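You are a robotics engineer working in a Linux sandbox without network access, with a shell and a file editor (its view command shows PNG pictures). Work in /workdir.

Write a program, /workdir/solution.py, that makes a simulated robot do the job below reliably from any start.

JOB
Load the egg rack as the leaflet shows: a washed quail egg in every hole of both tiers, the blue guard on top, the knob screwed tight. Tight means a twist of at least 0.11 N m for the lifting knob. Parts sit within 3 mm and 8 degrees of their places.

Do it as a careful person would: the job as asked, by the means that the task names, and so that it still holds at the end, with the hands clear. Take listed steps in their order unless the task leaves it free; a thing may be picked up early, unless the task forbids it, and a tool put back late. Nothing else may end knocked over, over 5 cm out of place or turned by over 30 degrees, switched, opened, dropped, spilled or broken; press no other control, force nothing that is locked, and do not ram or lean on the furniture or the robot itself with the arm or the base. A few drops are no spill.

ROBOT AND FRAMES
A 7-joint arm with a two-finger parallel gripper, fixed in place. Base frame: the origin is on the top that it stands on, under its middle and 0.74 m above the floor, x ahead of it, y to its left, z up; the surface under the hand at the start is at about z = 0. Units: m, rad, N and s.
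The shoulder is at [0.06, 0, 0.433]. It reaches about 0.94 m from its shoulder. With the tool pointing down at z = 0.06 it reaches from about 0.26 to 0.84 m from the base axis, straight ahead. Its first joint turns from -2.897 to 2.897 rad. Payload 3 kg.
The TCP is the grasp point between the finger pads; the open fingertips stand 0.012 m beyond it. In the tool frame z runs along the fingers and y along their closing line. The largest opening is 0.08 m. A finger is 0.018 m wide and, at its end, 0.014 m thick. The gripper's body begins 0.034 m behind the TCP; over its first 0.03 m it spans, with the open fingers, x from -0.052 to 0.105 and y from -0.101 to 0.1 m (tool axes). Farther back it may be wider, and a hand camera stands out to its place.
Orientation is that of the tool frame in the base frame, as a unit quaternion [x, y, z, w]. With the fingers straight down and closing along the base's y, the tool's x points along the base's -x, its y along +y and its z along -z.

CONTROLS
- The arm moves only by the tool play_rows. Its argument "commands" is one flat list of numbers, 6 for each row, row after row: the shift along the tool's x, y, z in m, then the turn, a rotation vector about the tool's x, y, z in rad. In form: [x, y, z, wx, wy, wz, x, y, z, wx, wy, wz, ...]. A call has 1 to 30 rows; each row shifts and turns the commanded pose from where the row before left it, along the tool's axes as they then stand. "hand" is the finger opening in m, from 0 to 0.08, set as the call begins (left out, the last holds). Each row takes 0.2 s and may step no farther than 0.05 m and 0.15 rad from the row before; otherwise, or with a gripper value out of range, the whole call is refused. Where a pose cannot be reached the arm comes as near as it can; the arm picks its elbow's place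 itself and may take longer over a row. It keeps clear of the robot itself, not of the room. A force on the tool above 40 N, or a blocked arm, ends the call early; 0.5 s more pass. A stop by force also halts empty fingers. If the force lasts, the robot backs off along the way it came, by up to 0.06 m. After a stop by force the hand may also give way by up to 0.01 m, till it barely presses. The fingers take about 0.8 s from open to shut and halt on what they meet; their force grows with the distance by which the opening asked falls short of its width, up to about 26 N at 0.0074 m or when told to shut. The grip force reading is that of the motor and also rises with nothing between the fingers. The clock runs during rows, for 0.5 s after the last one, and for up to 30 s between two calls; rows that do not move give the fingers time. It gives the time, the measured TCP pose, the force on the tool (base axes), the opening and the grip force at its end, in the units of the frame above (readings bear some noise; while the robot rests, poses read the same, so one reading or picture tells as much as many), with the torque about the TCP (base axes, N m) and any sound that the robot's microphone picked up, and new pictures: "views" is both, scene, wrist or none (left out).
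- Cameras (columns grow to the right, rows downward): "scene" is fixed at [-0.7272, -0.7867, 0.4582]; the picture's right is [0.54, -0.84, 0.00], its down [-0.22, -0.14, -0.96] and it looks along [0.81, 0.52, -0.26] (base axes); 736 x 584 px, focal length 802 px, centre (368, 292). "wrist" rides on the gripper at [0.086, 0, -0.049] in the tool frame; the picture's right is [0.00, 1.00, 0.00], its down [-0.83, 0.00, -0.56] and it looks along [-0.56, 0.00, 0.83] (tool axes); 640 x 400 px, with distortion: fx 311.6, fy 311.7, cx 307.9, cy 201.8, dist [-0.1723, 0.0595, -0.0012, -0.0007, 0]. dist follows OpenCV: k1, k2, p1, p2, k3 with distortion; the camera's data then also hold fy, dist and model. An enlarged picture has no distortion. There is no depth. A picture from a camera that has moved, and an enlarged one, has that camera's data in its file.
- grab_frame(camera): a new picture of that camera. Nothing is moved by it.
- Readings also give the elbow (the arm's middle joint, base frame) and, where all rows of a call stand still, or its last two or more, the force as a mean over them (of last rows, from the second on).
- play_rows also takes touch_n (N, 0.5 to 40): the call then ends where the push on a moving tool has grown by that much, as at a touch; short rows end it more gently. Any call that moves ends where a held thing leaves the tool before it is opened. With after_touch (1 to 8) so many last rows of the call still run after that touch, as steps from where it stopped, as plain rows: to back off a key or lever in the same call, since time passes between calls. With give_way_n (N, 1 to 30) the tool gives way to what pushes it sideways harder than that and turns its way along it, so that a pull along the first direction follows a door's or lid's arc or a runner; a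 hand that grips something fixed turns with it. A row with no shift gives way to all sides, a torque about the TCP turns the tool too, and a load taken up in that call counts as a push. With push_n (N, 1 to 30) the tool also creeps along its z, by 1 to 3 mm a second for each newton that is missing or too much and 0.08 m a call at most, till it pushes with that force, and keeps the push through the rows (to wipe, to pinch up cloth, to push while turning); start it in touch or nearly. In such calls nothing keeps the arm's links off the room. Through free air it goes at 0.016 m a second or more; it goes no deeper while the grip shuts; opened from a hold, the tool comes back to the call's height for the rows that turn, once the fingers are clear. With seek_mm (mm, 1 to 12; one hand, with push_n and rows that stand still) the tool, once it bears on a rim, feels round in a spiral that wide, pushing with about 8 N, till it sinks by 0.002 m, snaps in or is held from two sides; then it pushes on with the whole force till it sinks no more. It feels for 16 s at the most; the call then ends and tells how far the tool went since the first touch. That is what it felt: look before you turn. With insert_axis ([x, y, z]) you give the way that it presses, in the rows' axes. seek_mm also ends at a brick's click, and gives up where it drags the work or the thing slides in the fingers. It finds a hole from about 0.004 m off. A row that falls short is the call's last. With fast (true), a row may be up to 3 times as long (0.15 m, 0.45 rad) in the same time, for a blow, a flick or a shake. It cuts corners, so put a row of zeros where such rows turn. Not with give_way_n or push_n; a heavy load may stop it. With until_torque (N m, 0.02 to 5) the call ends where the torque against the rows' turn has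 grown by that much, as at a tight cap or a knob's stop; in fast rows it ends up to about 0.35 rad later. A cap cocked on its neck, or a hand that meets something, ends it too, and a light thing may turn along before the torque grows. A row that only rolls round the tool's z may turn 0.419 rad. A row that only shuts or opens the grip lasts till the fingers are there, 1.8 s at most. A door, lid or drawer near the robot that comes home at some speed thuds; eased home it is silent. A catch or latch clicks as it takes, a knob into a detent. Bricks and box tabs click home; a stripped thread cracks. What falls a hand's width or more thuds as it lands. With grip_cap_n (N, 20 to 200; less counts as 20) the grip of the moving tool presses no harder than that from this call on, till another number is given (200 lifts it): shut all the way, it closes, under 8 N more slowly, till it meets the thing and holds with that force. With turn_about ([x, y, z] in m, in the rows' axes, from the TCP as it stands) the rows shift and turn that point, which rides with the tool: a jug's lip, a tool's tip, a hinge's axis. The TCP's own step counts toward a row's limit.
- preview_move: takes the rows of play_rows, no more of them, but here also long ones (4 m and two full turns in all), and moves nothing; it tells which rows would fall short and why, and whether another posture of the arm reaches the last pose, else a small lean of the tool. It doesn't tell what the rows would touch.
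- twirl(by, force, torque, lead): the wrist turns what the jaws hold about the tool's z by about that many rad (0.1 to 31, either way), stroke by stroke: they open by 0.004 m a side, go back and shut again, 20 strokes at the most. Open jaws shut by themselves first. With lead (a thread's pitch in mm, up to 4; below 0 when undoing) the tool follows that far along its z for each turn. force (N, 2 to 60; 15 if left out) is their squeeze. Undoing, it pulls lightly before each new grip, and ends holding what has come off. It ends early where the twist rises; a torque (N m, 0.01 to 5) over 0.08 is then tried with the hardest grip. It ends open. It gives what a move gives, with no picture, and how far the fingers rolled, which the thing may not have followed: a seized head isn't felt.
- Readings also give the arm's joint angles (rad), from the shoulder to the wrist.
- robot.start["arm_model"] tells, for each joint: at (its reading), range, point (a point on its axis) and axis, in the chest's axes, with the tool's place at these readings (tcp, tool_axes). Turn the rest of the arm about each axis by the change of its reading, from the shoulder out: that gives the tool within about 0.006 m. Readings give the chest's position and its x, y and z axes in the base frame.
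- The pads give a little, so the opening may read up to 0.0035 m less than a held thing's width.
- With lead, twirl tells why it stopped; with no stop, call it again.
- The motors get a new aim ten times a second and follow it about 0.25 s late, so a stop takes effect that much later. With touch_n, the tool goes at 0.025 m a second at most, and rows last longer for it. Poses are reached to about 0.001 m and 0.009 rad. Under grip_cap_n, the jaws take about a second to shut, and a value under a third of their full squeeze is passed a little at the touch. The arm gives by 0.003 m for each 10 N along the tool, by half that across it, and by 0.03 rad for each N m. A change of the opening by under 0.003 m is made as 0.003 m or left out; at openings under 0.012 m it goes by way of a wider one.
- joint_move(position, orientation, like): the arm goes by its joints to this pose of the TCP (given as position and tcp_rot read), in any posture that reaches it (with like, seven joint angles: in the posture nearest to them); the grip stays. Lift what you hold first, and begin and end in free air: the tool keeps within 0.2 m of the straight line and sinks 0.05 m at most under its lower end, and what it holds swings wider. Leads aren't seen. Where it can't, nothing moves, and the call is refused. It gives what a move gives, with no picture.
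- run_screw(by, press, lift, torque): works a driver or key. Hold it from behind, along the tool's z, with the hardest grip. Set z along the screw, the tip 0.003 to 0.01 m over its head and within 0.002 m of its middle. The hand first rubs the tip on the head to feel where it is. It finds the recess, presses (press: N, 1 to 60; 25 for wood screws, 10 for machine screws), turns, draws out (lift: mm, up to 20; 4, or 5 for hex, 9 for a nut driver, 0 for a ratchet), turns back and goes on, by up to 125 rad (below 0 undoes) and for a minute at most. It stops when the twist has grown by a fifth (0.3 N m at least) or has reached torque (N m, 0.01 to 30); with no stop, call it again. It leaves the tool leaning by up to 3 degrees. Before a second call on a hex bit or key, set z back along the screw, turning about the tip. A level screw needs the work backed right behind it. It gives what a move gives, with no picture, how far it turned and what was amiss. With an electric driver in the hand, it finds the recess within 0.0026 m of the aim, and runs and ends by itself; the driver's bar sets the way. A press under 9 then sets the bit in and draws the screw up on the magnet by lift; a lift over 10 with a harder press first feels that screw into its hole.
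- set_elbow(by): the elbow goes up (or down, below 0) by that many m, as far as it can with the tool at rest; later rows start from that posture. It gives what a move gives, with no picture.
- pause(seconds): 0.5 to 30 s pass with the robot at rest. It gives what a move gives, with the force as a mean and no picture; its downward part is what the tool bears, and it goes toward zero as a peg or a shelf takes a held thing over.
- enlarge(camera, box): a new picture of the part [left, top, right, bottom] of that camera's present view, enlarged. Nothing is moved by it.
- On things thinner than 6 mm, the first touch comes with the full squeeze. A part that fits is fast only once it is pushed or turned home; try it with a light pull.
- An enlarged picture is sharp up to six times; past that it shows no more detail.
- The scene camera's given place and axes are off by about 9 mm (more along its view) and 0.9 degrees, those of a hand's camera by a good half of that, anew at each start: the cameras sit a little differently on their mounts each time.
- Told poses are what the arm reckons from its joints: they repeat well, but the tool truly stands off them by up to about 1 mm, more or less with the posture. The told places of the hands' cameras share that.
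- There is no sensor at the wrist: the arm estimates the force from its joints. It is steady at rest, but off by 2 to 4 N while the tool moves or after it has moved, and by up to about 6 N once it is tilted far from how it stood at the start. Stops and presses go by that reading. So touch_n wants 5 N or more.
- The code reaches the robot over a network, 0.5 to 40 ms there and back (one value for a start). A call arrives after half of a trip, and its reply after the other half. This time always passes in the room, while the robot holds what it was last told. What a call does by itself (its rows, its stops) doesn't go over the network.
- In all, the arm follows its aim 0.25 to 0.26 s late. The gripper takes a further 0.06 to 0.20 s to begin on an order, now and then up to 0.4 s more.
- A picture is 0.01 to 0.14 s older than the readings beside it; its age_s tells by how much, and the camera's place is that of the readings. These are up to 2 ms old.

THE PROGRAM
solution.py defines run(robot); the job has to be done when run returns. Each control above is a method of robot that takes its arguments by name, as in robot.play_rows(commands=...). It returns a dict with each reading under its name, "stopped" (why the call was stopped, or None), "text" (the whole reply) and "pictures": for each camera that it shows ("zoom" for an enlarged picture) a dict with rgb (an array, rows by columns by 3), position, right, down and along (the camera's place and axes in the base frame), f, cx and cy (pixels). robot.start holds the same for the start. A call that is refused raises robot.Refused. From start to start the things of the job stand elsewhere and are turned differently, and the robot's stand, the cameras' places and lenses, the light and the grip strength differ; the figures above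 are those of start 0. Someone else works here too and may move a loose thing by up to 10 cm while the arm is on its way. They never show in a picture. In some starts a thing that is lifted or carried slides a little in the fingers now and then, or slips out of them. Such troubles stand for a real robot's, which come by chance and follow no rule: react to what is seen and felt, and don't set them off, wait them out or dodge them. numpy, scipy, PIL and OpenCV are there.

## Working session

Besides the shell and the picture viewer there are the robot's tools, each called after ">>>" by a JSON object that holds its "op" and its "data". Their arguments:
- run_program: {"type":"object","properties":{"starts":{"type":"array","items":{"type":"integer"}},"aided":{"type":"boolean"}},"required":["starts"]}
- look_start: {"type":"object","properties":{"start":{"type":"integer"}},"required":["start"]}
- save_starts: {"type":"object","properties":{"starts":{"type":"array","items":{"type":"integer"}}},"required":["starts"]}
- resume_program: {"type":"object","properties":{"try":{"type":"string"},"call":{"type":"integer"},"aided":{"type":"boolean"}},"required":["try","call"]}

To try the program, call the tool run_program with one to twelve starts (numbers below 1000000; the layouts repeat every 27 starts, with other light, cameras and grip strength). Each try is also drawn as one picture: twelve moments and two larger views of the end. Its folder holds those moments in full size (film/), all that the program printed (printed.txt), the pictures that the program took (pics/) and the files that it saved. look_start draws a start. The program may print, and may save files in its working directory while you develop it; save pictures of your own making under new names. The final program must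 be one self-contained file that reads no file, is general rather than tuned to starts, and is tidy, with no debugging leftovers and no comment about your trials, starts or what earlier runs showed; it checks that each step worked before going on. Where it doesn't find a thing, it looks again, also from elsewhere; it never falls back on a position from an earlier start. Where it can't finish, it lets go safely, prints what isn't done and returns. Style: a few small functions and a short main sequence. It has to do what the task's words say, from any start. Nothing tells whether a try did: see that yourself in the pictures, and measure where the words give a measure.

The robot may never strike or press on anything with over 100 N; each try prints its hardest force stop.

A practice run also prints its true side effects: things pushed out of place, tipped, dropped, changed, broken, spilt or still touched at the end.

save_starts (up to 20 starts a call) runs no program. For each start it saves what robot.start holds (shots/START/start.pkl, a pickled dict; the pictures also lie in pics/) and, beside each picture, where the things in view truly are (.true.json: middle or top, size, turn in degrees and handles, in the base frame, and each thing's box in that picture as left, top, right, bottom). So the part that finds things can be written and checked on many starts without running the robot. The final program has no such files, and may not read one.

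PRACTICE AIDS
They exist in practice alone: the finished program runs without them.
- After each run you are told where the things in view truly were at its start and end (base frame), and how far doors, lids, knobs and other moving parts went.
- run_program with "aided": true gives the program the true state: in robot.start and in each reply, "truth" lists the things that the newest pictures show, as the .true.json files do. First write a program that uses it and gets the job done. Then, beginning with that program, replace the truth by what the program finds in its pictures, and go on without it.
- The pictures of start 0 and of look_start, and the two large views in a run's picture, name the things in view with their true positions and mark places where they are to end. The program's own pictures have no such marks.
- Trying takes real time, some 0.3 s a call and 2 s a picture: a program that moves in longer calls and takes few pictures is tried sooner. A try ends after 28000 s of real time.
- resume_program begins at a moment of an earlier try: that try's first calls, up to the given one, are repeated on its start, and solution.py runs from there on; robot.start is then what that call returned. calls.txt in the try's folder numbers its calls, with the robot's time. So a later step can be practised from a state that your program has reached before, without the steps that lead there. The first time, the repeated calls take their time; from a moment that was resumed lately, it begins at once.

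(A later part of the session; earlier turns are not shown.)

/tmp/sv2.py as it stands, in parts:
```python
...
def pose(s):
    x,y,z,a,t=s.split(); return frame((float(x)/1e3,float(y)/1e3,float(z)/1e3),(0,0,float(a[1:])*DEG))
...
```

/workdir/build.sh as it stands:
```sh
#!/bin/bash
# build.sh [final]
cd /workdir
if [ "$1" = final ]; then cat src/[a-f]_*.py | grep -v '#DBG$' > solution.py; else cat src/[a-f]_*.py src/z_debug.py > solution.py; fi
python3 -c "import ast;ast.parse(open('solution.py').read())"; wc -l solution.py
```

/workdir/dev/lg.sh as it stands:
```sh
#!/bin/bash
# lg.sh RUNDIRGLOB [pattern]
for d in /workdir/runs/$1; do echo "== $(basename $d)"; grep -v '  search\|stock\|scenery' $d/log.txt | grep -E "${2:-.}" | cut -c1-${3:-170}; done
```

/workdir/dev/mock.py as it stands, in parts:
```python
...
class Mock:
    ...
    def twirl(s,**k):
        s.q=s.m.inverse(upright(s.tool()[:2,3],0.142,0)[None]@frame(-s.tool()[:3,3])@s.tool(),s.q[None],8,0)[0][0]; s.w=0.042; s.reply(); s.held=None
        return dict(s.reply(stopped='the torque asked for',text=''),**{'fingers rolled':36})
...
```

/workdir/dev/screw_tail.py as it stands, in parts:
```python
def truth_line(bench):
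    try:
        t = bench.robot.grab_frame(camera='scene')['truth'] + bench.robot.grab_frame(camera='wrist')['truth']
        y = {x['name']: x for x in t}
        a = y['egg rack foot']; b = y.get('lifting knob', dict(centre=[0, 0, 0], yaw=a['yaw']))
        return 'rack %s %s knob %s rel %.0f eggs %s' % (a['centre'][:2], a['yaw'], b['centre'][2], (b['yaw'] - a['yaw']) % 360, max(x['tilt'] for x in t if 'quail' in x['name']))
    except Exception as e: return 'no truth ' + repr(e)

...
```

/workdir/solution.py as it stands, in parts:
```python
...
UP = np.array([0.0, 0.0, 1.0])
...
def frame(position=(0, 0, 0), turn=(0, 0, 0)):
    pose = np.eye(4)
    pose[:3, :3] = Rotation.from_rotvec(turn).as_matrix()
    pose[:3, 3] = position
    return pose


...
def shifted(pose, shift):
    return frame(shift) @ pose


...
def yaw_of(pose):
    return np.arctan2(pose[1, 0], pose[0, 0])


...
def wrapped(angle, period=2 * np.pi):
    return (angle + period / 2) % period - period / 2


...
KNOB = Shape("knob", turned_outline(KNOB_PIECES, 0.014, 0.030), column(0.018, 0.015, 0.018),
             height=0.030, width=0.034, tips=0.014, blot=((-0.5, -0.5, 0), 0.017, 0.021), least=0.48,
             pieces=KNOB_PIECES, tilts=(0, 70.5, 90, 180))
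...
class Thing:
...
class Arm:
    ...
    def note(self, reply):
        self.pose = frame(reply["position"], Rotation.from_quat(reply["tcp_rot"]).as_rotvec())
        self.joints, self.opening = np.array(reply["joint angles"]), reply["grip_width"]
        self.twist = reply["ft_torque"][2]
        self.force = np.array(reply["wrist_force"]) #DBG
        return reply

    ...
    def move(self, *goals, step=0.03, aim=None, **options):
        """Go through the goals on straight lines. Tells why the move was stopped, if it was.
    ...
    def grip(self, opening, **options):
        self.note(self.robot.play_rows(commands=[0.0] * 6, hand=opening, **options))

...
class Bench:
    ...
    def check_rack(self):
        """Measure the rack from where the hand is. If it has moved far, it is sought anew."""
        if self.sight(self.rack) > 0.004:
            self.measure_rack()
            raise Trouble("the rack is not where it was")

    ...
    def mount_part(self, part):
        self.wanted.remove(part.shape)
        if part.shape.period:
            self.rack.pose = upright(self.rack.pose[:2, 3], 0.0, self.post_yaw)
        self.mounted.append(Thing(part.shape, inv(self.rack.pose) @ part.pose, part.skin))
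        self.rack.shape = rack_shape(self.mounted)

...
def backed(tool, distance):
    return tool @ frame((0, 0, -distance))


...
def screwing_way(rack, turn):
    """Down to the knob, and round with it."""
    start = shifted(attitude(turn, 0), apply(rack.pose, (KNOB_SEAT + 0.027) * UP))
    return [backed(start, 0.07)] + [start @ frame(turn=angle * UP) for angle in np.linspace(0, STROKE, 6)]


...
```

```bash
cd /workdir && dev/lg.sh '04[78]_*' . 125
```

```text
== 047_start103
  6 placed knob [-0.67 -0.41 0.00] 0.83 pic 0
  6 screw 1.16 [0.35 -0.17 0.00 2.97 0.00 0.35 -0.87] [8.16]
  9 sight rack (363.5 110.0 0.0 y-6.1 t0.0) match 0.83 moved 0.77 pic 1
 13   TRUTH rack [0.363, 0.11] -65.0 knob 0.143 rel 185 eggs 2
 16   stroke 1.97 0.12 [0.10 -2.40 19.40] [0.26 -0.27 0.50] [0.83 0.17 -0.32 2.91 0.56 0.08 0.70]
 21   stroke 3.94 -0.06 [0.50 0.20 11.70] [0.26 -0.47 0.10] [0.81 0.16 -0.31 2.91 0.52 0.09 0.72]
 26   stroke 5.91 0.04 [-0.70 0.30 14.20] [0.16 -0.17 0.60] [0.77 0.16 -0.28 2.91 0.50 0.08 0.74]
 31   stroke 7.88 -0.03 [0.30 0.50 10.00] [0.26 -0.37 0.80] [0.74 0.16 -0.26 2.91 0.47 0.08 0.76]
 36   stroke 9.85 0.25 [-0.70 -2.00 12.10] [0.16 -0.17 1.30] [0.73 0.15 -0.26 2.92 0.45 0.08 0.78]
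 41 sight rack (364.1 110.5 0.0 y-6.1 t0.0) match 0.84 moved 0.77 pic 2
 41   followed 0.06 9.84
 46   stroke 11.83 0.09 [-1.90 -0.50 12.30] [-0.20 -0.90 -1.00] [0.72 0.16 -0.24 2.91 0.45 0.08 0.79]
 51   stroke 13.80 0.12 [0.70 -0.70 10.20] [-0.10 -1.00 -0.60] [0.70 0.16 -0.24 2.92 0.43 0.08 0.80]
 56   stroke 15.78 0.16 [0.40 -0.70 8.90] [-0.20 -0.60 -0.20] [0.69 0.16 -0.23 2.92 0.40 0.08 0.81]
 61   stroke 17.76 0.05 [-0.20 0.00 13.40] [-0.10 -0.80 0.50] [0.68 0.15 -0.22 2.92 0.39 0.09 0.83]
 66   stroke 19.73 0.24 [-1.60 -0.80 9.80] [-0.40 -0.40 0.40] [0.67 0.15 -0.22 2.92 0.38 0.09 0.83]
 71 sight rack (364.0 110.0 0.0 y-6.1 t0.0) match 0.84 moved 0.50 pic 3
 71   followed -0.00 19.73
 76   stroke 21.71 -0.09 [-4.20 -3.40 20.00] [-0.16 -0.22 -0.50] [0.64 0.16 -0.19 2.92 0.39 0.07 0.82]
 81   stroke 23.68 0.03 [-0.10 -3.10 8.70] [0.14 -0.42 -0.30] [0.64 0.16 -0.19 2.92 0.37 0.08 0.83]
 86   stroke 25.65 0.03 [-2.30 -4.00 11.80] [0.24 -0.52 0.00] [0.65 0.15 -0.19 2.92 0.38 0.07 0.83]
 91   stroke 27.62 0.26 [-2.30 -4.90 11.90] [-0.06 -0.32 0.40] [0.64 0.15 -0.19 2.92 0.38 0.08 0.82]
 96   stroke 29.59 -0.07 [-1.40 -4.30 19.60] [0.34 -0.42 1.60] [0.65 0.15 -0.21 2.92 0.35 0.08 0.85]
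101 sight rack (363.9 110.2 0.0 y-6.2 t0.0) match 0.84 moved 0.19 pic 4
101   followed 0.04 29.59
106   stroke 31.56 -0.08 [-1.20 -1.40 16.90] [-0.21 -0.30 -0.10] [0.63 0.15 -0.18 2.92 0.38 0.07 0.83]
111   stroke 33.53 0.10 [1.50 -5.00 15.60] [0.29 -0.40 0.20] [0.63 0.15 -0.18 2.92 0.38 0.07 0.83]
116   stroke 35.51 0.07 [0.10 -0.50 7.70] [0.09 -0.50 0.30] [0.63 0.15 -0.18 2.92 0.38 0.08 0.83]
121   stroke 37.48 0.07 [-1.40 -1.60 15.50] [-0.01 -0.40 0.80] [0.62 0.15 -0.18 2.92 0.38 0.08 0.82]
125   TRUTH rack [0.364, 0.11] -65.0 knob 0.137 rel 194 eggs 4
128 sight rack (364.0 110.0 0.0 y-6.4 t0.0) match 0.85 moved 0.21 pic 5
128   followed 0.27 37.48
133   stroke 37.94 0.11 [0.90 -0.50 9.70] [0.86 1.36 0.20] [0.26 0.15 0.05 2.92 -0.15 0.06 -0.30]
137   TRUTH rack [0.364, 0.11] -66.0 knob 0.137 rel 172 eggs 4
140 sight rack (364.2 110.0 0.0 y-6.5 t0.0) match 0.84 moved 0.16 pic 6
140   followed 0.04 37.94
145   stroke 38.38 0.24 [-1.70 -1.10 5.90] [-0.68 0.22 -1.80] [0.21 0.16 0.09 2.93 -0.15 0.05 -0.33]
149   TRUTH rack [0.364, 0.11] -67.0 knob 0.137 rel 170 eggs 4
152 sight rack (364.0 110.3 0.0 y-8.4 t0.0) match 0.84 moved 0.36 pic 7
152   followed 1.93 38.35
157   stroke 38.80 0.39 [0.30 -1.00 3.70] [0.02 0.42 -1.80] [0.19 0.16 0.10 2.92 -0.23 0.06 -0.26]
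161   TRUTH rack [0.364, 0.11] -68.0 knob 0.137 rel 170 eggs 4
164 sight rack (363.8 110.5 0.0 y-9.2 t0.0) match 0.84 moved 0.27 pic 8
164   followed 0.75 38.79
170 on post knob (363.5 110.1 121.6 y-9.2 t1.1) 0.77 off 0.50 pic 9,10
== 048_start101
  6 placed knob [0.08 -0.19 0.00] 0.82 pic 0
  6 screw 1.16 [0.37 -0.17 -0.00 2.96 0.00 0.35 -1.02] [8.14]
  9 sight rack (362.7 118.8 0.0 y19.1 t0.0) match 0.84 moved 0.32 pic 1
 13   TRUTH rack [0.363, 0.118] -101.0 knob 0.143 rel 296 eggs 3
 16   stroke 1.97 -0.03 [-2.50 -2.00 15.80] [0.32 -0.66 -0.20] [0.83 0.17 -0.30 2.90 0.55 0.09 0.55]
 21   stroke 3.93 -0.09 [-2.60 -2.60 14.90] [0.52 -0.66 -0.20] [0.83 0.17 -0.30 2.90 0.56 0.09 0.54]
 26   stroke 5.90 0.06 [-0.70 -1.60 15.10] [0.62 -0.66 0.30] [0.80 0.17 -0.29 2.90 0.52 0.08 0.58]
 31   stroke 7.87 0.07 [-0.70 -0.40 11.30] [0.42 -0.76 0.40] [0.78 0.16 -0.27 2.91 0.48 0.09 0.61]
 36   stroke 9.84 -0.06 [0.40 0.00 11.50] [0.32 -0.66 0.60] [0.74 0.16 -0.24 2.91 0.45 0.08 0.63]
 41 sight rack (362.5 118.8 0.0 y18.9 t0.0) match 0.83 moved 0.19 pic 2
 41   followed 0.18 9.84
 46   stroke 11.81 -0.09 [3.40 -3.20 9.80] [0.60 -0.80 -0.80] [0.72 0.17 -0.22 2.90 0.46 0.08 0.62]
 51   stroke 13.79 -0.20 [1.80 -2.60 8.00] [0.90 -1.00 -0.50] [0.70 0.16 -0.21 2.91 0.43 0.08 0.64]
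 56   stroke 15.76 0.11 [2.00 -3.30 10.00] [0.70 -0.90 -0.10] [0.70 0.16 -0.21 2.91 0.40 0.08 0.66]
 61   stroke 17.74 -0.05 [1.80 -3.10 11.40] [0.90 -0.90 0.50] [0.68 0.15 -0.20 2.91 0.38 0.08 0.68]
 66   stroke 19.72 0.09 [1.60 -4.10 14.90] [0.60 -0.80 1.20] [0.66 0.15 -0.19 2.92 0.36 0.08 0.69]
 71 sight rack (362.5 118.6 0.0 y18.8 t0.0) match 0.83 moved 0.16 pic 3
 71   followed 0.14 19.72
 76   stroke 21.69 0.06 [2.10 -5.90 7.70] [1.44 -1.05 -0.90] [0.64 0.16 -0.16 2.91 0.38 0.08 0.68]
 81   stroke 23.66 0.09 [0.80 -6.70 11.00] [1.44 -0.85 -0.20] [0.64 0.16 -0.17 2.91 0.36 0.08 0.69]
 86   stroke 25.63 0.07 [1.60 -7.60 8.00] [1.74 -0.95 0.00] [0.63 0.16 -0.16 2.91 0.34 0.07 0.70]
 91   stroke 27.60 0.02 [0.70 -6.30 9.50] [1.34 -0.95 0.40] [0.62 0.15 -0.16 2.92 0.33 0.07 0.71]
 96   stroke 29.57 0.06 [0.40 -7.60 8.60] [1.34 -0.95 1.00] [0.63 0.15 -0.17 2.92 0.31 0.08 0.73]
101 sight rack (362.5 119.1 0.0 y18.9 t0.0) match 0.84 moved 0.48 pic 4
101   followed -0.13 29.57
106   stroke 31.56 -0.01 [-5.00 -1.00 12.50] [0.28 -0.62 -1.00] [0.61 0.16 -0.15 2.91 0.30 0.08 0.74]
111   stroke 33.54 -0.14 [-5.20 1.00 11.60] [0.08 -0.52 -1.20] [0.61 0.16 -0.15 2.92 0.31 0.07 0.74]
116   stroke 35.53 -0.14 [-3.80 0.80 13.30] [0.38 -0.52 -0.20] [0.61 0.15 -0.16 2.92 0.30 0.08 0.75]
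121   stroke 37.51 0.03 [-2.10 -0.40 4.80] [0.28 -0.82 -0.40] [0.61 0.15 -0.16 2.92 0.29 0.07 0.75]
125   TRUTH rack [0.363, 0.118] -101.0 knob 0.137 rel 306 eggs 4
128 sight rack (362.2 118.8 0.0 y18.7 t0.0) match 0.83 moved 0.41 pic 5
128   followed 0.17 37.50
133   stroke 37.96 0.27 [-1.60 0.60 7.00] [-0.05 -0.61 -1.50] [0.20 0.16 0.10 2.92 -0.25 0.07 -0.40]
137   TRUTH rack [0.362, 0.118] -101.0 knob 0.137 rel 291 eggs 4
140 sight rack (362.4 118.8 0.0 y18.6 t0.0) match 0.83 moved 0.18 pic 6
140   followed 0.17 37.95
145   stroke 38.40 0.05 [-1.10 -0.30 5.50] [-0.13 -0.21 -2.50] [0.14 0.17 0.14 2.91 -0.36 0.07 -0.32]
149   TRUTH rack [0.362, 0.118] -101.0 knob 0.137 rel 289 eggs 4
152 sight rack (362.2 118.7 0.0 y18.5 t0.0) match 0.83 moved 0.24 pic 7
152   followed 0.07 38.39
157   stroke 38.84 0.22 [-1.20 -3.00 9.00] [-0.53 0.13 -2.10] [0.07 0.17 0.19 2.91 -0.43 0.07 -0.27]
161   TRUTH rack [0.361, 0.118] -104.0 knob 0.137 rel 289 eggs 4
164 sight rack (361.2 118.3 0.0 y16.1 t0.0) match 0.84 moved 1.12 pic 8
164   followed 2.37 38.80
169   stroke 39.24 -0.06 [-0.70 0.70 4.30] [0.41 0.03 -2.40] [-0.01 0.17 0.23 2.90 -0.55 0.08 -0.18]
173   TRUTH rack [0.361, 0.118] -104.0 knob 0.137 rel 289 eggs 4
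176 sight rack (361.3 118.4 0.0 y15.8 t0.0) match 0.84 moved 0.17 pic 9
176   followed 0.34 39.23
176 TROUBLE the knob does not get tight
179 screw 1.21 [0.38 -0.17 -0.00 2.96 -0.00 0.35 -1.72] [8.17]
182 sight rack (361.2 118.4 0.0 y15.7 t0.0) match 0.84 moved 0.08 pic 11
187   stroke 39.67 0.25 [-1.90 -0.20 4.10] [0.16 0.42 -2.20] [0.45 0.16 -0.03 2.92 0.16 0.06 -1.40]
191   TRUTH rack [0.361, 0.118] -104.0 knob 0.137 rel 288 eggs 4
194 sight rack (361.2 118.6 0.0 y15.4 t0.0) match 0.84 moved 0.24 pic 12
194   followed 0.37 39.66
199   stroke 40.10 0.23 [-2.00 -0.50 3.20] [0.15 -0.71 -1.90] [0.49 0.16 -0.06 2.92 0.18 0.07 -1.42]
203   TRUTH rack [0.361, 0.118] -107.0 knob 0.137 rel 287 eggs 5
206 sight rack (361.1 118.2 0.0 y12.6 t0.0) match 0.83 moved 0.45 pic 13
206   followed 2.80 40.05
211   stroke 40.49 0.21 [-4.00 -0.20 6.00] [0.09 0.24 -1.50] [0.49 0.15 -0.07 2.92 0.15 0.06 -1.39]
215   TRUTH rack [0.361, 0.118] -107.0 knob 0.137 rel 287 eggs 5
218 sight rack (360.9 118.4 0.0 y12.5 t0.0) match 0.83 moved 0.31 pic 14
218   followed 0.06 40.49
223   stroke 40.93 0.24 [-2.20 0.00 5.00] [0.10 0.10 -2.10] [0.48 0.16 -0.06 2.92 0.17 0.06 -1.40]
227   TRUTH rack [0.361, 0.118] -107.0 knob 0.137 rel 286 eggs 5
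230 sight rack (360.7 118.3 0.0 y12.2 t0.0) match 0.83 moved 0.22 pic 15
230   followed 0.29 40.93
235   stroke 41.37 0.19 [-1.40 1.60 6.80] [-0.23 0.05 -1.70] [0.45 0.15 -0.03 2.93 0.18 0.06 -1.41]
239   TRUTH rack [0.361, 0.118] -109.0 knob 0.137 rel 286 eggs 5
242 sight rack (360.6 118.1 0.0 y10.4 t0.0) match 0.82 moved 0.22 pic 16
242   followed 1.77 41.34
247   stroke 41.78 0.09 [-2.70 -1.50 3.80] [-0.17 0.18 -2.60] [0.43 0.16 -0.04 2.93 0.06 0.06 -1.32]
251   TRUTH rack [0.36, 0.118] -111.0 knob 0.137 rel 286 eggs 5
254 sight rack (360.0 118.5 0.0 y8.5 t0.0) match 0.82 moved 0.65 pic 17
254   followed 1.96 41.75
259   stroke 42.19 0.16 [-3.00 -0.40 5.20] [0.48 0.04 -1.70] [0.40 0.15 -0.01 2.93 0.08 0.06 -1.33]
263   TRUTH rack [0.36, 0.118] -111.0 knob 0.137 rel 285 eggs 4
266 sight rack (360.6 118.0 0.0 y8.5 t0.0) match 0.82 moved 0.68 pic 18
266   followed -0.06 42.19
271   stroke 42.64 0.07 [-1.50 -0.10 4.30] [0.05 0.56 -2.20] [0.42 0.15 -0.03 2.92 0.05 0.07 -1.30]
275   TRUTH rack [0.36, 0.118] -112.0 knob 0.137 rel 285 eggs 4
278 sight rack (360.2 118.1 0.0 y7.6 t0.0) match 0.82 moved 0.37 pic 19
278   followed 0.95 42.62
278 TROUBLE the knob does not get tight
281 screw 1.23 [0.39 -0.18 -0.02 2.97 -0.01 0.35 -3.11] [8.18]
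284 sight rack (360.4 118.3 0.0 y7.5 t0.0) match 0.83 moved 0.30 pic 21
289   stroke 43.06 0.21 [-2.40 -1.10 8.70] [0.62 -0.42 -2.30] [0.48 0.16 -0.06 2.93 0.14 0.06 -2.77]
293   TRUTH rack [0.36, 0.118] -113.0 knob 0.137 rel 285 eggs 4
296 sight rack (360.0 118.2 0.0 y6.8 t0.0) match 0.83 moved 0.40 pic 22
296   followed 0.72 43.05
301   stroke 43.49 0.28 [2.20 -0.90 3.30] [0.21 -0.11 -2.40] [0.47 0.16 -0.06 2.93 0.14 0.05 -2.77]
305   TRUTH rack [0.359, 0.118] -115.0 knob 0.137 rel 284 eggs 4
308 sight rack (359.0 118.5 0.0 y4.2 t0.0) match 0.83 moved 0.99 pic 23
308   followed 2.53 43.45
313   stroke 43.88 0.09 [-2.20 -1.70 7.10] [0.46 0.02 -1.80] [0.50 0.15 -0.07 2.92 0.21 0.07 -2.83]
317   TRUTH rack [0.358, 0.118] -117.0 knob 0.137 rel 284 eggs 4
320 sight rack (357.5 119.0 0.0 y1.9 t0.0) match 0.82 moved 1.66 pic 24
320   followed 2.31 43.84
325   stroke 44.28 0.05 [-0.70 -1.90 3.80] [1.33 -0.23 -2.20] [0.47 0.15 -0.05 2.93 0.13 0.05 -2.76]
329   TRUTH rack [0.357, 0.119] -119.0 knob 0.137 rel 284 eggs 4
332 sight rack (356.6 119.3 0.0 y0.5 t0.0) match 0.83 moved 0.88 pic 25
332   followed 1.45 44.26
337   stroke 44.70 0.19 [1.30 -2.60 3.60] [0.68 -0.36 -1.90] [0.45 0.15 -0.03 2.94 0.14 0.04 -2.77]
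341   TRUTH rack [0.356, 0.119] -119.0 knob 0.137 rel 283 eggs 4
344 sight rack (356.5 118.9 0.0 y-0.2 t0.0) match 0.84 moved 0.37 pic 26
344   followed 0.63 44.69
349   stroke 45.14 0.29 [-1.30 -1.40 6.10] [0.85 -0.03 -1.60] [0.41 0.15 -0.02 2.94 0.05 0.05 -2.70]
353   TRUTH rack [0.356, 0.119] -121.0 knob 0.137 rel 283 eggs 5
356 sight rack (355.9 119.3 0.0 y-1.6 t0.0) match 0.85 moved 0.67 pic 27
356   followed 1.42 45.11
361   stroke 45.56 -0.05 [0.30 -2.60 9.80] [1.40 -0.21 0.10] [0.36 0.14 0.02 2.94 -0.01 0.06 -2.66]
365   TRUTH rack [0.356, 0.119] -121.0 knob 0.137 rel 283 eggs 5
368 sight rack (355.8 119.6 0.0 y-1.8 t0.0) match 0.84 moved 0.31 pic 28
368   followed 0.25 45.56
373   stroke 46.00 0.21 [-0.40 -2.50 4.70] [0.68 -0.41 -1.90] [0.30 0.15 0.05 2.94 -0.07 0.05 -2.62]
377   TRUTH rack [0.356, 0.119] -121.0 knob 0.137 rel 283 eggs 4
380 sight rack (355.7 119.5 0.0 y-2.0 t0.0) match 0.84 moved 0.18 pic 29
380   followed 0.14 46.00
380 TROUBLE the knob does not get tight
383 screw 1.32 [0.40 -0.19 -0.02 2.98 -0.01 0.35 -3.10] [8.25]
386 sight rack (355.9 119.4 0.0 y-2.1 t0.0) match 0.84 moved 0.16 pic 31
391   stroke 46.45 0.19 [1.50 -2.70 4.00] [-0.11 0.17 -2.60] [0.47 0.15 -0.04 2.94 0.15 0.06 -2.77]
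395   TRUTH rack [0.355, 0.119] -122.0 knob 0.137 rel 283 eggs 5
398 sight rack (355.5 119.9 0.0 y-2.9 t0.0) match 0.84 moved 0.64 pic 32
398   followed 0.83 46.43
403   stroke 46.88 0.23 [1.30 -2.40 5.90] [1.32 -0.52 -0.60] [0.46 0.15 -0.04 2.94 0.12 0.04 -2.74]
407   TRUTH rack [0.355, 0.119] -123.0 knob 0.137 rel 282 eggs 5
410 sight rack (355.0 119.9 0.0 y-4.1 t0.0) match 0.84 moved 0.52 pic 33
410   followed 1.21 46.86
415   stroke 47.31 0.11 [-2.00 0.30 7.00] [0.34 -0.47 -1.10] [0.49 0.14 -0.07 2.94 0.10 0.06 -2.73]
419   TRUTH rack [0.355, 0.119] -124.0 knob 0.137 rel 282 eggs 5
422 sight rack (354.2 119.9 0.0 y-4.8 t0.0) match 0.85 moved 0.74 pic 34
422   followed 0.66 47.30
427   stroke 47.74 0.05 [-0.30 -0.60 6.40] [0.68 -0.07 -2.00] [0.44 0.15 -0.03 2.94 0.08 0.04 -2.72]
431   TRUTH rack [0.354, 0.12] -128.0 knob 0.137 rel 282 eggs 6
434 sight rack (353.8 120.4 0.0 y-8.8 t0.0) match 0.86 moved 0.67 pic 35
434   followed 4.09 47.67
439   stroke 48.12 0.18 [0.40 -1.70 7.90] [0.64 -0.46 -1.20] [0.37 0.14 0.01 2.95 -0.01 0.05 -2.65]
443   TRUTH rack [0.353, 0.12] -129.0 knob 0.137 rel 282 eggs 8
446 sight rack (353.7 120.3 0.0 y-9.6 t0.0) match 0.85 moved 0.13 pic 36
446   followed 0.71 48.10
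451   stroke 48.55 0.20 [0.60 -2.30 6.40] [0.45 -0.49 -1.30] [0.37 0.15 -0.00 2.94 -0.10 0.05 -2.58]
455   TRUTH rack [0.353, 0.119] -129.0 knob 0.137 rel 281 eggs 8
458 sight rack (353.3 120.0 0.0 y-10.2 t0.0) match 0.85 moved 0.49 pic 37
458   followed 0.64 48.54
463   stroke 48.98 0.12 [-2.00 -1.30 5.40] [0.52 -0.27 -2.80] [0.30 0.15 0.06 2.94 -0.11 0.05 -2.59]
467   TRUTH rack [0.353, 0.12] -130.0 knob 0.137 rel 281 eggs 7
470 sight rack (352.9 120.0 0.0 y-10.9 t0.0) match 0.85 moved 0.38 pic 38
470   followed 0.67 48.97
475   stroke 49.41 0.10 [-2.60 -0.50 5.50] [0.10 0.20 -2.30] [0.25 0.15 0.08 2.94 -0.21 0.05 -2.51]
479   TRUTH rack [0.353, 0.12] -132.0 knob 0.137 rel 281 eggs 7
482 sight rack (352.6 120.3 0.0 y-13.1 t0.0) match 0.83 moved 0.41 pic 39
482   followed 2.19 49.37
482 TROUBLE the knob does not get tight
485 screw 1.36 [0.39 -0.19 -0.00 2.99 -0.00 0.35 -2.22] [8.31]
489 sight rack (352.8 120.5 0.0 y-13.1 t0.0) match 0.83 moved 0.26 pic 41
494   stroke 49.81 0.08 [-1.90 -0.70 6.90] [-0.12 -0.42 -0.80] [0.48 0.14 -0.05 2.95 0.13 0.05 -1.88]
498   TRUTH rack [0.353, 0.12] -132.0 knob 0.137 rel 281 eggs 7
501 sight rack (352.7 120.8 0.0 y-13.1 t0.0) match 0.84 moved 0.35 pic 42
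501   followed -0.02 49.81
506   stroke 50.26 0.07 [-1.50 0.30 4.70] [-0.18 -0.34 -2.00] [0.48 0.15 -0.05 2.95 0.14 0.05 -1.88]
510   TRUTH rack [0.353, 0.12] -132.0 knob 0.137 rel 280 eggs 8
513 sight rack (352.6 120.6 0.0 y-13.5 t0.0) match 0.83 moved 0.21 pic 43
513   followed 0.41 50.25
518   stroke 50.69 0.08 [-1.80 -3.90 3.30] [0.25 -0.33 -2.40] [0.50 0.15 -0.06 2.95 0.15 0.04 -1.89]
522   TRUTH rack [0.352, 0.121] -136.0 knob 0.137 rel 280 eggs 7
525 sight rack (352.4 121.9 0.0 y-16.7 t0.0) match 0.83 moved 1.28 pic 44
525   followed 3.29 50.64
530   stroke 51.08 0.06 [-3.60 -2.10 3.40] [-0.85 0.02 -2.50] [0.47 0.15 -0.05 2.95 0.06 0.05 -1.82]
534   TRUTH rack [0.351, 0.123] -141.0 knob 0.137 rel 280 eggs 7
537 sight rack (350.9 123.9 0.0 y-22.1 t0.0) match 0.83 moved 2.48 pic 45
537   followed 5.33 50.98
542   stroke 51.42 0.28 [-0.80 -1.90 5.60] [-0.17 -0.77 -1.00] [0.40 0.14 0.02 2.95 0.07 0.05 -1.83]
546   TRUTH rack [0.351, 0.123] -141.0 knob 0.137 rel 279 eggs 7
549 sight rack (350.5 123.5 0.0 y-22.2 t0.0) match 0.82 moved 0.52 pic 46
549   followed 0.11 51.42
554   stroke 51.87 -0.01 [-3.80 0.00 3.50] [0.02 -0.02 -1.50] [0.42 0.14 -0.02 2.95 -0.02 0.04 -1.75]
558   TRUTH rack [0.35, 0.124] -144.0 knob 0.137 rel 279 eggs 7
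561 sight rack (349.9 124.6 0.0 y-25.2 t0.0) match 0.83 moved 1.19 pic 47
561   followed 3.04 51.81
566   stroke 52.26 0.06 [-0.80 2.20 6.60] [0.29 -0.76 -2.10] [0.35 0.14 0.01 2.95 -0.16 0.05 -1.65]
570   TRUTH rack [0.35, 0.124] -144.0 knob 0.137 rel 279 eggs 7
573 sight rack (350.2 124.9 0.0 y-25.3 t0.0) match 0.83 moved 0.41 pic 48
573   followed 0.04 52.26
578   stroke 52.70 0.15 [-2.60 -2.80 4.30] [-0.16 -0.99 -2.40] [0.27 0.15 0.06 2.94 -0.27 0.05 -1.57]
582   TRUTH rack [0.35, 0.124] -145.0 knob 0.137 rel 279 eggs 7
585 sight rack (349.7 124.8 0.0 y-25.9 t0.0) match 0.82 moved 0.44 pic 49
585   followed 0.65 52.69
585 TROUBLE the knob does not get tight
588 screw 1.38 [0.41 -0.20 -0.00 2.99 -0.00 0.35 -2.56] [8.33]
592 sight rack (349.8 124.6 0.0 y-25.9 t0.0) match 0.82 moved 0.14 pic 51
597   stroke 53.13 0.19 [-1.00 0.40 4.10] [0.24 -0.55 -2.20] [0.52 0.15 -0.07 2.95 0.18 0.04 -2.25]
601   TRUTH rack [0.349, 0.124] -145.0 knob 0.137 rel 278 eggs 8
604 sight rack (349.5 124.8 0.0 y-26.5 t0.0) match 0.82 moved 0.30 pic 52
604   followed 0.56 53.12
609   stroke 53.56 -0.09 [-1.30 -0.90 4.80] [0.08 -0.44 -2.40] [0.47 0.15 -0.03 2.95 0.14 0.04 -2.22]
613   TRUTH rack [0.349, 0.124] -146.0 knob 0.137 rel 279 eggs 8
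616 sight rack (349.4 125.1 0.0 y-27.2 t0.0) match 0.81 moved 0.25 pic 53
616   followed 0.78 53.55
621   stroke 54.00 0.14 [-3.00 -2.10 7.30] [-0.05 -0.38 -1.00] [0.54 0.14 -0.07 2.95 0.22 0.05 -2.27]
625   TRUTH rack [0.349, 0.125] -147.0 knob 0.137 rel 278 eggs 8
628 sight rack (348.9 125.2 0.0 y-28.3 t0.0) match 0.82 moved 0.60 pic 54
628   followed 1.05 53.98
633   stroke 54.43 0.07 [-1.50 -0.50 7.50] [-0.25 -0.06 -2.00] [0.53 0.15 -0.05 2.95 0.27 0.05 -2.30]
637   TRUTH rack [0.349, 0.125] -147.0 knob 0.137 rel 278 eggs 8
640 sight rack (349.1 125.5 0.0 y-28.4 t0.0) match 0.81 moved 0.40 pic 55
640   followed 0.10 54.43
645   stroke 54.87 0.02 [-4.30 -3.80 6.20] [-0.01 -0.27 -2.10] [0.55 0.15 -0.07 2.95 0.22 0.05 -2.27]
649   TRUTH rack [0.348, 0.126] -149.0 knob 0.137 rel 278 eggs 9
652 sight rack (347.9 126.3 0.0 y-30.5 t0.0) match 0.82 moved 1.46 pic 56
652   followed 2.13 54.83
657   stroke 55.28 0.08 [-2.00 -0.40 6.50] [0.42 -0.65 -2.20] [0.53 0.15 -0.07 2.95 0.15 0.04 -2.21]
661   TRUTH rack [0.348, 0.126] -149.0 knob 0.137 rel 278 eggs 9
664 sight rack (348.0 126.6 0.0 y-30.6 t0.0) match 0.83 moved 0.36 pic 57
664   followed 0.06 55.28
669   stroke 55.72 0.06 [-0.90 -3.00 7.90] [-0.51 -0.28 -0.80] [0.50 0.14 -0.05 2.96 0.12 0.05 -2.20]
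673   TRUTH rack [0.348, 0.126] -150.0 knob 0.137 rel 278 eggs 9
676 sight rack (347.5 126.5 0.0 y-31.1 t0.0) match 0.83 moved 0.49 pic 58
676   followed 0.55 55.71
681   stroke 56.15 0.12 [-2.50 -1.30 6.70] [0.77 -0.31 -2.00] [0.49 0.14 -0.06 2.96 0.06 0.04 -2.15]
685   TRUTH rack [0.347, 0.127] -151.0 knob 0.137 rel 278 eggs 9
688 sight rack (347.3 127.3 0.0 y-32.5 t0.0) match 0.84 moved 0.82 pic 59
688   followed 1.37 56.13
688 TROUBLE the knob does not get tight
691 screw 1.34 [0.79 -0.22 -0.45 2.99 -0.27 0.36 -3.41] [7.82]
694 sight rack (347.3 127.0 0.0 y-32.4 t0.0) match 0.84 moved 0.34 pic 61
699   stroke 56.58 -0.07 [1.90 -0.30 2.50] [0.38 0.34 -1.70] [0.41 0.14 0.01 2.95 -0.02 0.04 -3.13]
703   TRUTH rack [0.346, 0.126] -153.0 knob 0.137 rel 277 eggs 8
706 sight rack (346.1 127.0 0.0 y-34.5 t0.0) match 0.85 moved 1.22 pic 62
706   followed 2.11 56.54
711   stroke 56.99 -0.08 [2.90 -1.50 5.40] [1.19 0.45 -1.00] [0.28 0.14 0.09 2.95 -0.16 0.04 -3.04]
715   TRUTH rack [0.345, 0.126] -154.0 knob 0.137 rel 277 eggs 8
718 sight rack (345.5 126.6 0.0 y-35.7 t0.0) match 0.84 moved 0.65 pic 63
718   followed 1.18 56.97
723   stroke 57.42 0.01 [2.00 -3.50 7.40] [1.07 0.35 -1.60] [0.32 0.14 0.05 2.96 -0.17 0.04 -3.02]
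727   TRUTH rack [0.345, 0.126] -155.0 knob 0.137 rel 277 eggs 8
730 sight rack (345.1 126.5 0.0 y-36.8 t0.0) match 0.83 moved 0.47 pic 64
730   followed 1.13 57.40
735   stroke 57.85 0.00 [1.00 -0.10 3.60] [0.93 0.17 -2.60] [0.36 0.14 0.02 2.96 -0.12 0.04 -3.06]
739   TRUTH rack [0.345, 0.126] -155.0 knob 0.137 rel 277 eggs 8
742 sight rack (345.2 126.6 0.0 y-36.9 t0.0) match 0.83 moved 0.14 pic 65
742   followed 0.04 57.85
747   stroke 58.30 0.05 [-1.60 1.20 7.30] [0.69 0.44 -1.10] [0.36 0.14 0.04 2.96 -0.08 0.04 -3.10]
751   TRUTH rack [0.345, 0.126] -156.0 knob 0.137 rel 277 eggs 8
754 sight rack (345.2 126.7 0.0 y-37.0 t0.0) match 0.84 moved 0.19 pic 66
754   followed 0.16 58.30
759   stroke 58.74 -0.07 [-1.60 0.10 7.40] [0.82 0.25 -1.60] [0.35 0.14 0.04 2.96 -0.11 0.05 -3.08]
763   TRUTH rack [0.344, 0.126] -157.0 knob 0.137 rel 277 eggs 8
766 sight rack (344.9 126.5 0.0 y-38.0 t0.0) match 0.84 moved 0.34 pic 67
766   followed 0.94 58.72
771   stroke 59.17 -0.03 [-3.40 -1.00 5.50] [-0.13 -0.11 -1.90] [0.31 0.14 0.05 2.96 -0.17 0.04 -3.03]
775   TRUTH rack [0.344, 0.126] -157.0 knob 0.137 rel 277 eggs 8
778 sight rack (344.8 126.7 0.0 y-38.2 t0.0) match 0.85 moved 0.24 pic 68
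778   followed 0.24 59.16
783   stroke 59.60 0.06 [-1.20 0.90 6.40] [0.53 -0.09 -2.30] [0.34 0.14 0.03 2.96 -0.15 0.03 -3.05]
787   TRUTH rack [0.345, 0.126] -157.0 knob 0.137 rel 276 eggs 8
790 sight rack (344.7 126.6 0.0 y-38.9 t0.0) match 0.85 moved 0.09 pic 69
790   followed 0.70 59.59
790 TROUBLE the knob does not get tight
793 screw 1.44 [0.97 -0.25 -0.69 2.99 -0.44 0.38 -2.78] [7.56]
797 sight rack (344.8 126.6 0.0 y-38.8 t0.0) match 0.83 moved 0.15 pic 71
802   stroke 60.04 -0.19 [0.80 1.60 0.70] [0.27 -0.71 -2.90] [0.98 0.18 -0.36 2.91 0.74 0.09 -3.16]
806   TRUTH rack [0.344, 0.126] -159.0 knob 0.137 rel 277 eggs 8
809 sight rack (344.1 126.2 0.0 y-40.1 t0.0) match 0.82 moved 0.84 pic 72
809   followed 1.28 60.02
814   stroke 60.47 -0.32 [-2.00 0.40 8.00] [0.62 -0.03 -2.70] [1.06 0.19 -0.41 2.90 0.85 0.09 -3.24]
818   TRUTH rack [0.344, 0.126] -159.0 knob 0.137 rel 276 eggs 8
821 sight rack (343.9 126.5 0.0 y-40.7 t0.0) match 0.83 moved 0.38 pic 73
821   followed 0.60 60.45
826   stroke 60.91 -0.09 [1.80 0.30 0.40] [0.95 -0.54 -3.10] [1.12 0.20 -0.47 2.90 0.87 0.12 -3.24]
830   TRUTH rack [0.343, 0.126] -160.0 knob 0.137 rel 276 eggs 8
833 sight rack (343.5 126.5 0.0 y-41.6 t0.0) match 0.83 moved 0.33 pic 74
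833   followed 0.94 60.89
838   stroke 61.34 -0.26 [-1.60 -0.40 10.10] [0.07 -0.12 -2.70] [1.11 0.19 -0.45 2.90 0.88 0.10 -3.25]
842   TRUTH rack [0.343, 0.126] -161.0 knob 0.137 rel 276 eggs 7
845 sight rack (343.0 126.8 0.0 y-42.3 t0.0) match 0.83 moved 0.58 pic 75
845   followed 0.69 61.33
850   stroke 61.78 -0.29 [1.10 0.90 2.70] [0.45 -0.25 -2.30] [1.05 0.19 -0.40 2.90 0.87 0.09 -3.24]
854   TRUTH rack [0.342, 0.126] -162.0 knob 0.137 rel 276 eggs 7
857 sight rack (342.6 126.9 0.0 y-43.4 t0.0) match 0.83 moved 0.48 pic 76
857   followed 1.05 61.77
862   stroke 62.22 -0.21 [0.30 -0.50 1.60] [0.43 -0.20 -2.80] [1.05 0.18 -0.41 2.90 0.85 0.10 -3.23]
866   TRUTH rack [0.342, 0.127] -162.0 knob 0.137 rel 276 eggs 7
869 sight rack (342.5 127.1 0.0 y-43.8 t0.0) match 0.83 moved 0.19 pic 77
869   followed 0.38 62.21
874   stroke 62.66 -0.45 [-3.50 0.30 8.20] [0.48 -0.09 -3.00] [1.12 0.19 -0.46 2.90 0.89 0.11 -3.26]
878   TRUTH rack [0.342, 0.127] -163.0 knob 0.137 rel 276 eggs 7
881 sight rack (342.1 127.3 0.0 y-44.0 t0.0) match 0.83 moved 0.43 pic 78
881   followed 0.26 62.66
886   stroke 63.11 0.12 [-2.70 -1.20 8.60] [0.35 -0.19 -2.50] [1.12 0.19 -0.46 2.90 0.88 0.11 -3.25]
890   TRUTH rack [0.342, 0.127] -163.0 knob 0.137 rel 276 eggs 7
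893 sight rack (341.9 127.6 0.0 y-44.9 t0.0) match 0.83 moved 0.39 pic 79
893   followed 0.86 63.09
893 TROUBLE the knob does not get tight
896 screw 1.46 [-0.14 -0.25 0.70 2.99 0.45 0.38 -1.10] [7.61]
901 sight rack (341.8 127.6 0.0 y-44.9 t0.0) match 0.83 moved 0.07 pic 81
906   stroke 63.54 0.20 [-0.90 0.40 2.70] [0.36 0.31 -3.00] [0.01 0.16 0.24 2.93 -0.63 0.06 0.10]
910   TRUTH rack [0.341, 0.127] -165.0 knob 0.137 rel 276 eggs 7
913 sight rack (341.4 127.4 0.0 y-46.5 t0.0) match 0.84 moved 0.46 pic 82
913   followed 1.62 63.51
918   stroke 63.96 -0.12 [-1.40 0.00 4.80] [0.90 0.55 -3.00] [-0.23 0.19 0.43 2.91 -0.83 0.10 0.24]
922   TRUTH rack [0.341, 0.127] -167.0 knob 0.137 rel 276 eggs 7
925 sight rack (341.0 127.6 0.0 y-48.5 t0.0) match 0.84 moved 0.41 pic 83
925   followed 1.96 63.93
930   stroke 64.37 -0.08 [0.90 0.30 1.70] [0.48 -0.29 -3.30] [-0.31 0.20 0.50 2.90 -0.90 0.12 0.30]
934   TRUTH rack [0.341, 0.127] -167.0 knob 0.137 rel 275 eggs 7
937 sight rack (341.1 127.3 0.0 y-48.8 t0.0) match 0.83 moved 0.30 pic 84
937   followed 0.33 64.36
942   stroke 64.81 0.17 [-1.80 0.20 9.40] [0.33 0.20 -2.10] [-1.58 -0.28 2.30 2.86 1.16 0.23 -1.18]
946   TRUTH rack [0.341, 0.127] -168.0 knob 0.137 rel 275 eggs 7
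949 sight rack (340.9 127.4 0.0 y-49.8 t0.0) match 0.84 moved 0.23 pic 85
949   followed 1.02 64.79
954   stroke 65.23 0.11 [-1.50 -0.90 11.40] [-0.45 0.03 -2.50] [-1.59 -0.28 2.32 2.86 1.20 0.23 -1.22]
958   TRUTH rack [0.34, 0.127] -169.0 knob 0.137 rel 275 eggs 7
961 sight rack (340.4 127.4 0.0 y-50.8 t0.0) match 0.85 moved 0.49 pic 86
961   followed 1.01 65.21
966   stroke 65.66 0.35 [-0.90 2.70 0.40] [-0.37 0.00 -2.60] [-1.58 -0.29 2.32 2.86 1.18 0.22 -1.19]
970   TRUTH rack [0.34, 0.127] -171.0 knob 0.137 rel 275 eggs 7
973 sight rack (340.1 127.7 0.0 y-52.3 t0.0) match 0.83 moved 0.42 pic 87
973   followed 1.45 65.64
978   stroke 66.08 0.28 [0.60 2.20 2.50] [0.29 -0.13 -1.90] [-1.60 -0.27 2.33 2.86 1.16 0.21 -1.18]
982   TRUTH rack [0.34, 0.127] -171.0 knob 0.137 rel 274 eggs 7
985 sight rack (340.1 127.7 0.0 y-52.4 t0.0) match 0.83 moved 0.04 pic 88
985   followed 0.10 66.08
990   stroke 66.52 0.21 [1.10 1.00 1.30] [0.42 0.11 -2.10] [-1.59 -0.28 2.32 2.86 1.16 0.22 -1.18]
994   TRUTH rack [0.34, 0.127] -172.0 knob 0.137 rel 274 eggs 8
997 sight rack (340.0 127.2 0.0 y-53.6 t0.0) match 0.83 moved 0.48 pic 89
997   followed 1.17 66.50
997 TROUBLE the knob does not get tight
1000 screw 1.50 [1.00 -0.26 -0.71 3.00 -0.48 0.39 -2.57] [7.69]
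1005 sight rack (339.8 127.4 0.0 y-53.6 t0.0) match 0.84 moved 0.25 pic 91
1010   stroke 66.95 0.06 [-1.10 -3.40 10.40] [1.29 -1.01 -3.60] [1.04 0.19 -0.38 2.91 0.87 0.08 -3.08]
1014   TRUTH rack [0.339, 0.127] -173.0 knob 0.137 rel 274 eggs 8
1017 sight rack (339.5 127.5 0.0 y-54.2 t0.0) match 0.83 moved 0.34 pic 92
1017   followed 0.64 66.94
1022   stroke 67.39 0.16 [0.30 1.80 2.70] [-0.18 -0.35 -2.90] [1.23 0.20 -0.55 2.90 0.96 0.13 -3.13]
1026   TRUTH rack [0.339, 0.127] -173.0 knob 0.137 rel 274 eggs 8
1029 sight rack (339.4 127.3 0.0 y-54.4 t0.0) match 0.83 moved 0.16 pic 93
1029   followed 0.23 67.39
1034   stroke 67.84 -0.27 [-1.60 0.30 6.80] [0.14 -0.04 -2.90] [1.24 0.21 -0.55 2.89 0.98 0.13 -3.14]
1038   TRUTH rack [0.339, 0.127] -173.0 knob 0.137 rel 273 eggs 7
1041 sight rack (339.3 127.7 0.0 y-55.2 t0.0) match 0.83 moved 0.39 pic 94
1041   followed 0.72 67.83
1046   stroke 68.28 -0.15 [2.60 -1.90 3.30] [0.80 -0.53 -2.50] [1.25 0.21 -0.56 2.89 1.00 0.13 -3.17]
1050   TRUTH rack [0.338, 0.127] -175.0 knob 0.137 rel 274 eggs 7
1053 sight rack (338.8 128.0 0.0 y-56.3 t0.0) match 0.83 moved 0.56 pic 95
1053   followed 1.18 68.26
1058   stroke 68.71 -0.04 [-5.50 -1.90 12.10] [0.22 -0.55 -3.00] [1.21 0.20 -0.52 2.90 0.98 0.12 -3.14]
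1062   TRUTH rack [0.338, 0.127] -177.0 knob 0.137 rel 274 eggs 7
1065 sight rack (338.5 127.9 0.0 y-58.6 t0.0) match 0.82 moved 0.29 pic 96
1065   followed 2.26 68.67
1070   stroke 69.12 0.21 [1.00 0.30 1.70] [0.31 0.49 -3.10] [1.29 0.22 -0.59 2.88 1.04 0.14 -3.19]
1074   TRUTH rack [0.338, 0.129] 180.0 knob 0.137 rel 273 eggs 7
1077 sight rack (337.8 129.1 0.0 y-62.0 t0.0) match 0.83 moved 1.35 pic 97
1077   followed 3.37 69.06
1082   stroke 69.50 0.01 [1.20 2.30 0.60] [0.01 -0.17 -3.20] [1.29 0.21 -0.59 2.89 0.99 0.14 -3.15]
1086   TRUTH rack [0.337, 0.129] 177.0 knob 0.137 rel 274 eggs 7
1089 sight rack (336.9 129.4 0.0 y-64.5 t0.0) match 0.83 moved 1.00 pic 98
1089   followed 2.51 69.46
1094   stroke 69.90 -0.11 [-2.60 0.40 7.00] [-0.46 -0.03 -2.80] [1.27 0.21 -0.57 2.90 1.00 0.13 -3.16]
1098   TRUTH rack [0.336, 0.129] 176.0 knob 0.137 rel 273 eggs 7
1101 sight rack (336.1 129.7 0.0 y-66.1 t0.0) match 0.83 moved 0.77 pic 99
1101   followed 1.65 69.87
1101 TROUBLE the knob does not get tight
1104 Traceback (most recent call last):
  File "solution.py", line 1699, in run
    try: real_run(Spy(robot))
         ~~~~~~~~^^^^^^^^^^^^
  File "solution.py", line 1741, in real_run
    persist(bench, screw)
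    ~~~~~~~^^^^^^^^^^^^^^
  File "solution.py", line 1620, in persist
    raise Trouble(reason)
<run_path>.Trouble: the knob does not get tight
```

```bash
cd /workdir && ./build.sh && cat dev/resume_table.py dev/screw_tail.py >> solution.py && cat >> solution.py <<'EOF'

def let_go(bench, place): bench.held = None; bench.mount_part(Thing(KNOB, place))
def put_on(*a): pass
stroke = real_stroke
def screw(bench):
    arm = bench.arm
    bench.turned = 29.57
    turn = np.arctan2(-arm.pose[0, 1], arm.pose[1, 1])
    bench.check_rack()
    def T(tag): print(tag, '%.2f' % bench.turned, truth_line(bench).replace('rack', '').replace('knob', ''))
    def home():
        above, start, *_ = screwing_way(bench.rack, turn)
        arm.move(shifted(arm.pose, 0.03 * UP), above, hand=KNOB.opening); arm.move(start, step=0.005)
        return start
    def tw():
        home()
        r = arm.note(bench.robot.twirl(by=0.5, torque=0.19, lead=1.0))
        bench.turned += r['fingers rolled']
        T('twirl %.2f %s' % (r['fingers rolled'], (r['stopped'] or '')[:42]))
    def ut():
        start = home(); pressed = backed(start, -0.003)
        arm.grip(0.0, grip_cap_n=20)
        s = arm.move(pressed, pressed @ frame(turn=0.5 * UP), aim=start, until_torque=0.25)
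        a = wrapped(yaw_of(start) - yaw_of(arm.pose)); bench.turned += a
        arm.grip(KNOB.opening)
        T('until %.2f %s' % (a, bool(s)))
    for _ in range(3): tw(); ut()
    while bench.turned < 38.1:
        stroke(bench, home(), min(2, 38.2 - bench.turned))
    T('dead reckoning')
    for _ in range(3): tw(); ut()
EOF
sed -n '99,102p' runs/048_start101/calls.txt | cut -c1-80; sed -n '99,102p' runs/047_start103/calls.txt | cut -c1-80
```

```text
1705 solution.py
99 140.9 s play_rows
100 142.3 s play_rows
101 144.0 s play_rows
102 145.1 s joint_move
99 128.1 s play_rows
100 129.3 s joint_move
101 131.4 s joint_move
102 133.4 s joint_move
```

>>> {"op": "resume_program", "data": {"try": "048_start101", "call": 809, "aided": true}}

```text
start 101: the program ran to its end; ended at 1243 s after 100 calls; force stops 0; side effects: none; picture: runs/049_start101/film.png
truly, at the start (base frame, m): egg rack foot middle [0.312, 0.129, 0.067], turned -99.0 degrees; egg tier middle [0.227, -0.08, 0.027], turned -85.0 degrees; washed quail egg middle [0.214, 0.428, 0.03], turned -90.0 degrees; washed quail egg middle [0.214, 0.376, 0.03], turned 0.0 degrees; washed quail egg middle [0.214, 0.324, 0.03], turned 90.0 degrees; washed quail egg middle [0.214, 0.272, 0.03], turned 180.0 degrees; washed quail egg middle [0.266, 0.428, 0.03], turned -90.0 degrees; washed quail egg middle [0.266, 0.376, 0.03], turned 0.0 degrees; egg tier middle [0.241, -0.239, 0.027], turned -85.0 degrees; washed quail egg middle [0.266, 0.324, 0.03], turned 90.0 degrees; washed quail egg middle [0.266, 0.272, 0.03], turned 180.0 degrees; washed quail egg middle [0.318, 0.428, 0.03], turned -90.0 degrees; washed quail egg middle [0.318, 0.376, 0.03], turned 0.0 degrees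; washed quail egg middle [0.318, 0.324, 0.03], turned 90.0 degrees; washed quail egg middle [0.318, 0.272, 0.03], turned 180.0 degrees; orange spacer middle [0.393, -0.169, 0.018], turned -86.0 degrees
truly, at the end (base frame, m): egg rack foot middle [0.36, 0.117, 0.067], turned -109.0 degrees; egg tier middle [0.36, 0.118, 0.089], turned -108.0 degrees; washed quail egg middle [0.329, 0.151, 0.035], turned 48.0 degrees; washed quail egg middle [0.346, 0.074, 0.085], turned 37.0 degrees; washed quail egg middle [0.315, 0.107, 0.036], turned 103.0 degrees; egg tier middle [0.36, 0.117, 0.041], turned 13.0 degrees; washed quail egg middle [0.374, 0.162, 0.036], turned 73.0 degrees; washed quail egg middle [0.316, 0.108, 0.084], turned 18.0 degrees; washed quail egg middle [0.33, 0.152, 0.084], turned -21.0 degrees; washed quail egg middle [0.391, 0.083, 0.085], turned -37.0 degrees; washed quail egg middle [0.375, 0.161, 0.084], turned 65.0 degrees; washed quail egg middle [0.405, 0.127, 0.084], turned -158.0 degrees; blue egg guard middle [0.36, 0.118, 0.114], turned -49.0 degrees; lifting knob middle [0.36, 0.117, 0.137], turned -179.0 degrees; egg rack leaflet middle [0.62, 0.121, 0.133], turned -85.0 degrees; green egg board middle [0.269, 0.35, 0.016], turned -90.0 degrees
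twirl 0.51  30.08  [0.362, 0.118] -101.0  0.138 rel 13 eggs 3
until 0.50 False 30.57  [0.362, 0.118] -101.0  0.138 rel 344 eggs 3
twirl 0.51  31.08  [0.362, 0.118] -101.0  0.138 rel 317 eggs 3
until 0.51 False 31.59  [0.362, 0.118] -101.0  0.138 rel 288 eggs 3
twirl 0.51  32.09  [0.362, 0.118] -101.0  0.138 rel 259 eggs 4
until 0.51 False 32.60  [0.362, 0.118] -101.0  0.138 rel 231 eggs 4
dead reckoning 38.20  [0.362, 0.118] -101.0  0.137 rel 289 eggs 4
twirl 0.00 the twist at the wrist rose to the torque  38.20  [0.362, 0.118] -101.0  0.137 rel 289 eggs 4
until 0.03 True 38.23  [0.362, 0.118] -99.0  0.137 rel 290 eggs 4
twirl 0.02 the twist at the wrist rose to the torque  38.25  [0.361, 0.118] -102.0  0.137 rel 289 eggs 4
until 0.03 True 38.28  [0.361, 0.118] -101.0  0.137 rel 290 eggs 4
twirl 0.04 the twist at the wrist rose to the torque  38.31  [0.36, 0.117] -109.0  0.137 rel 290 eggs 4
until 0.09 True 38.40  [0.36, 0.117] -109.0  0.137 rel 290 eggs 4
turned 38.39827791966302 rack [0.36, 0.117] -109.0 knob 0.137 rel 290 eggs 4
mounted 17 real 312 s, cpu 1 s
```

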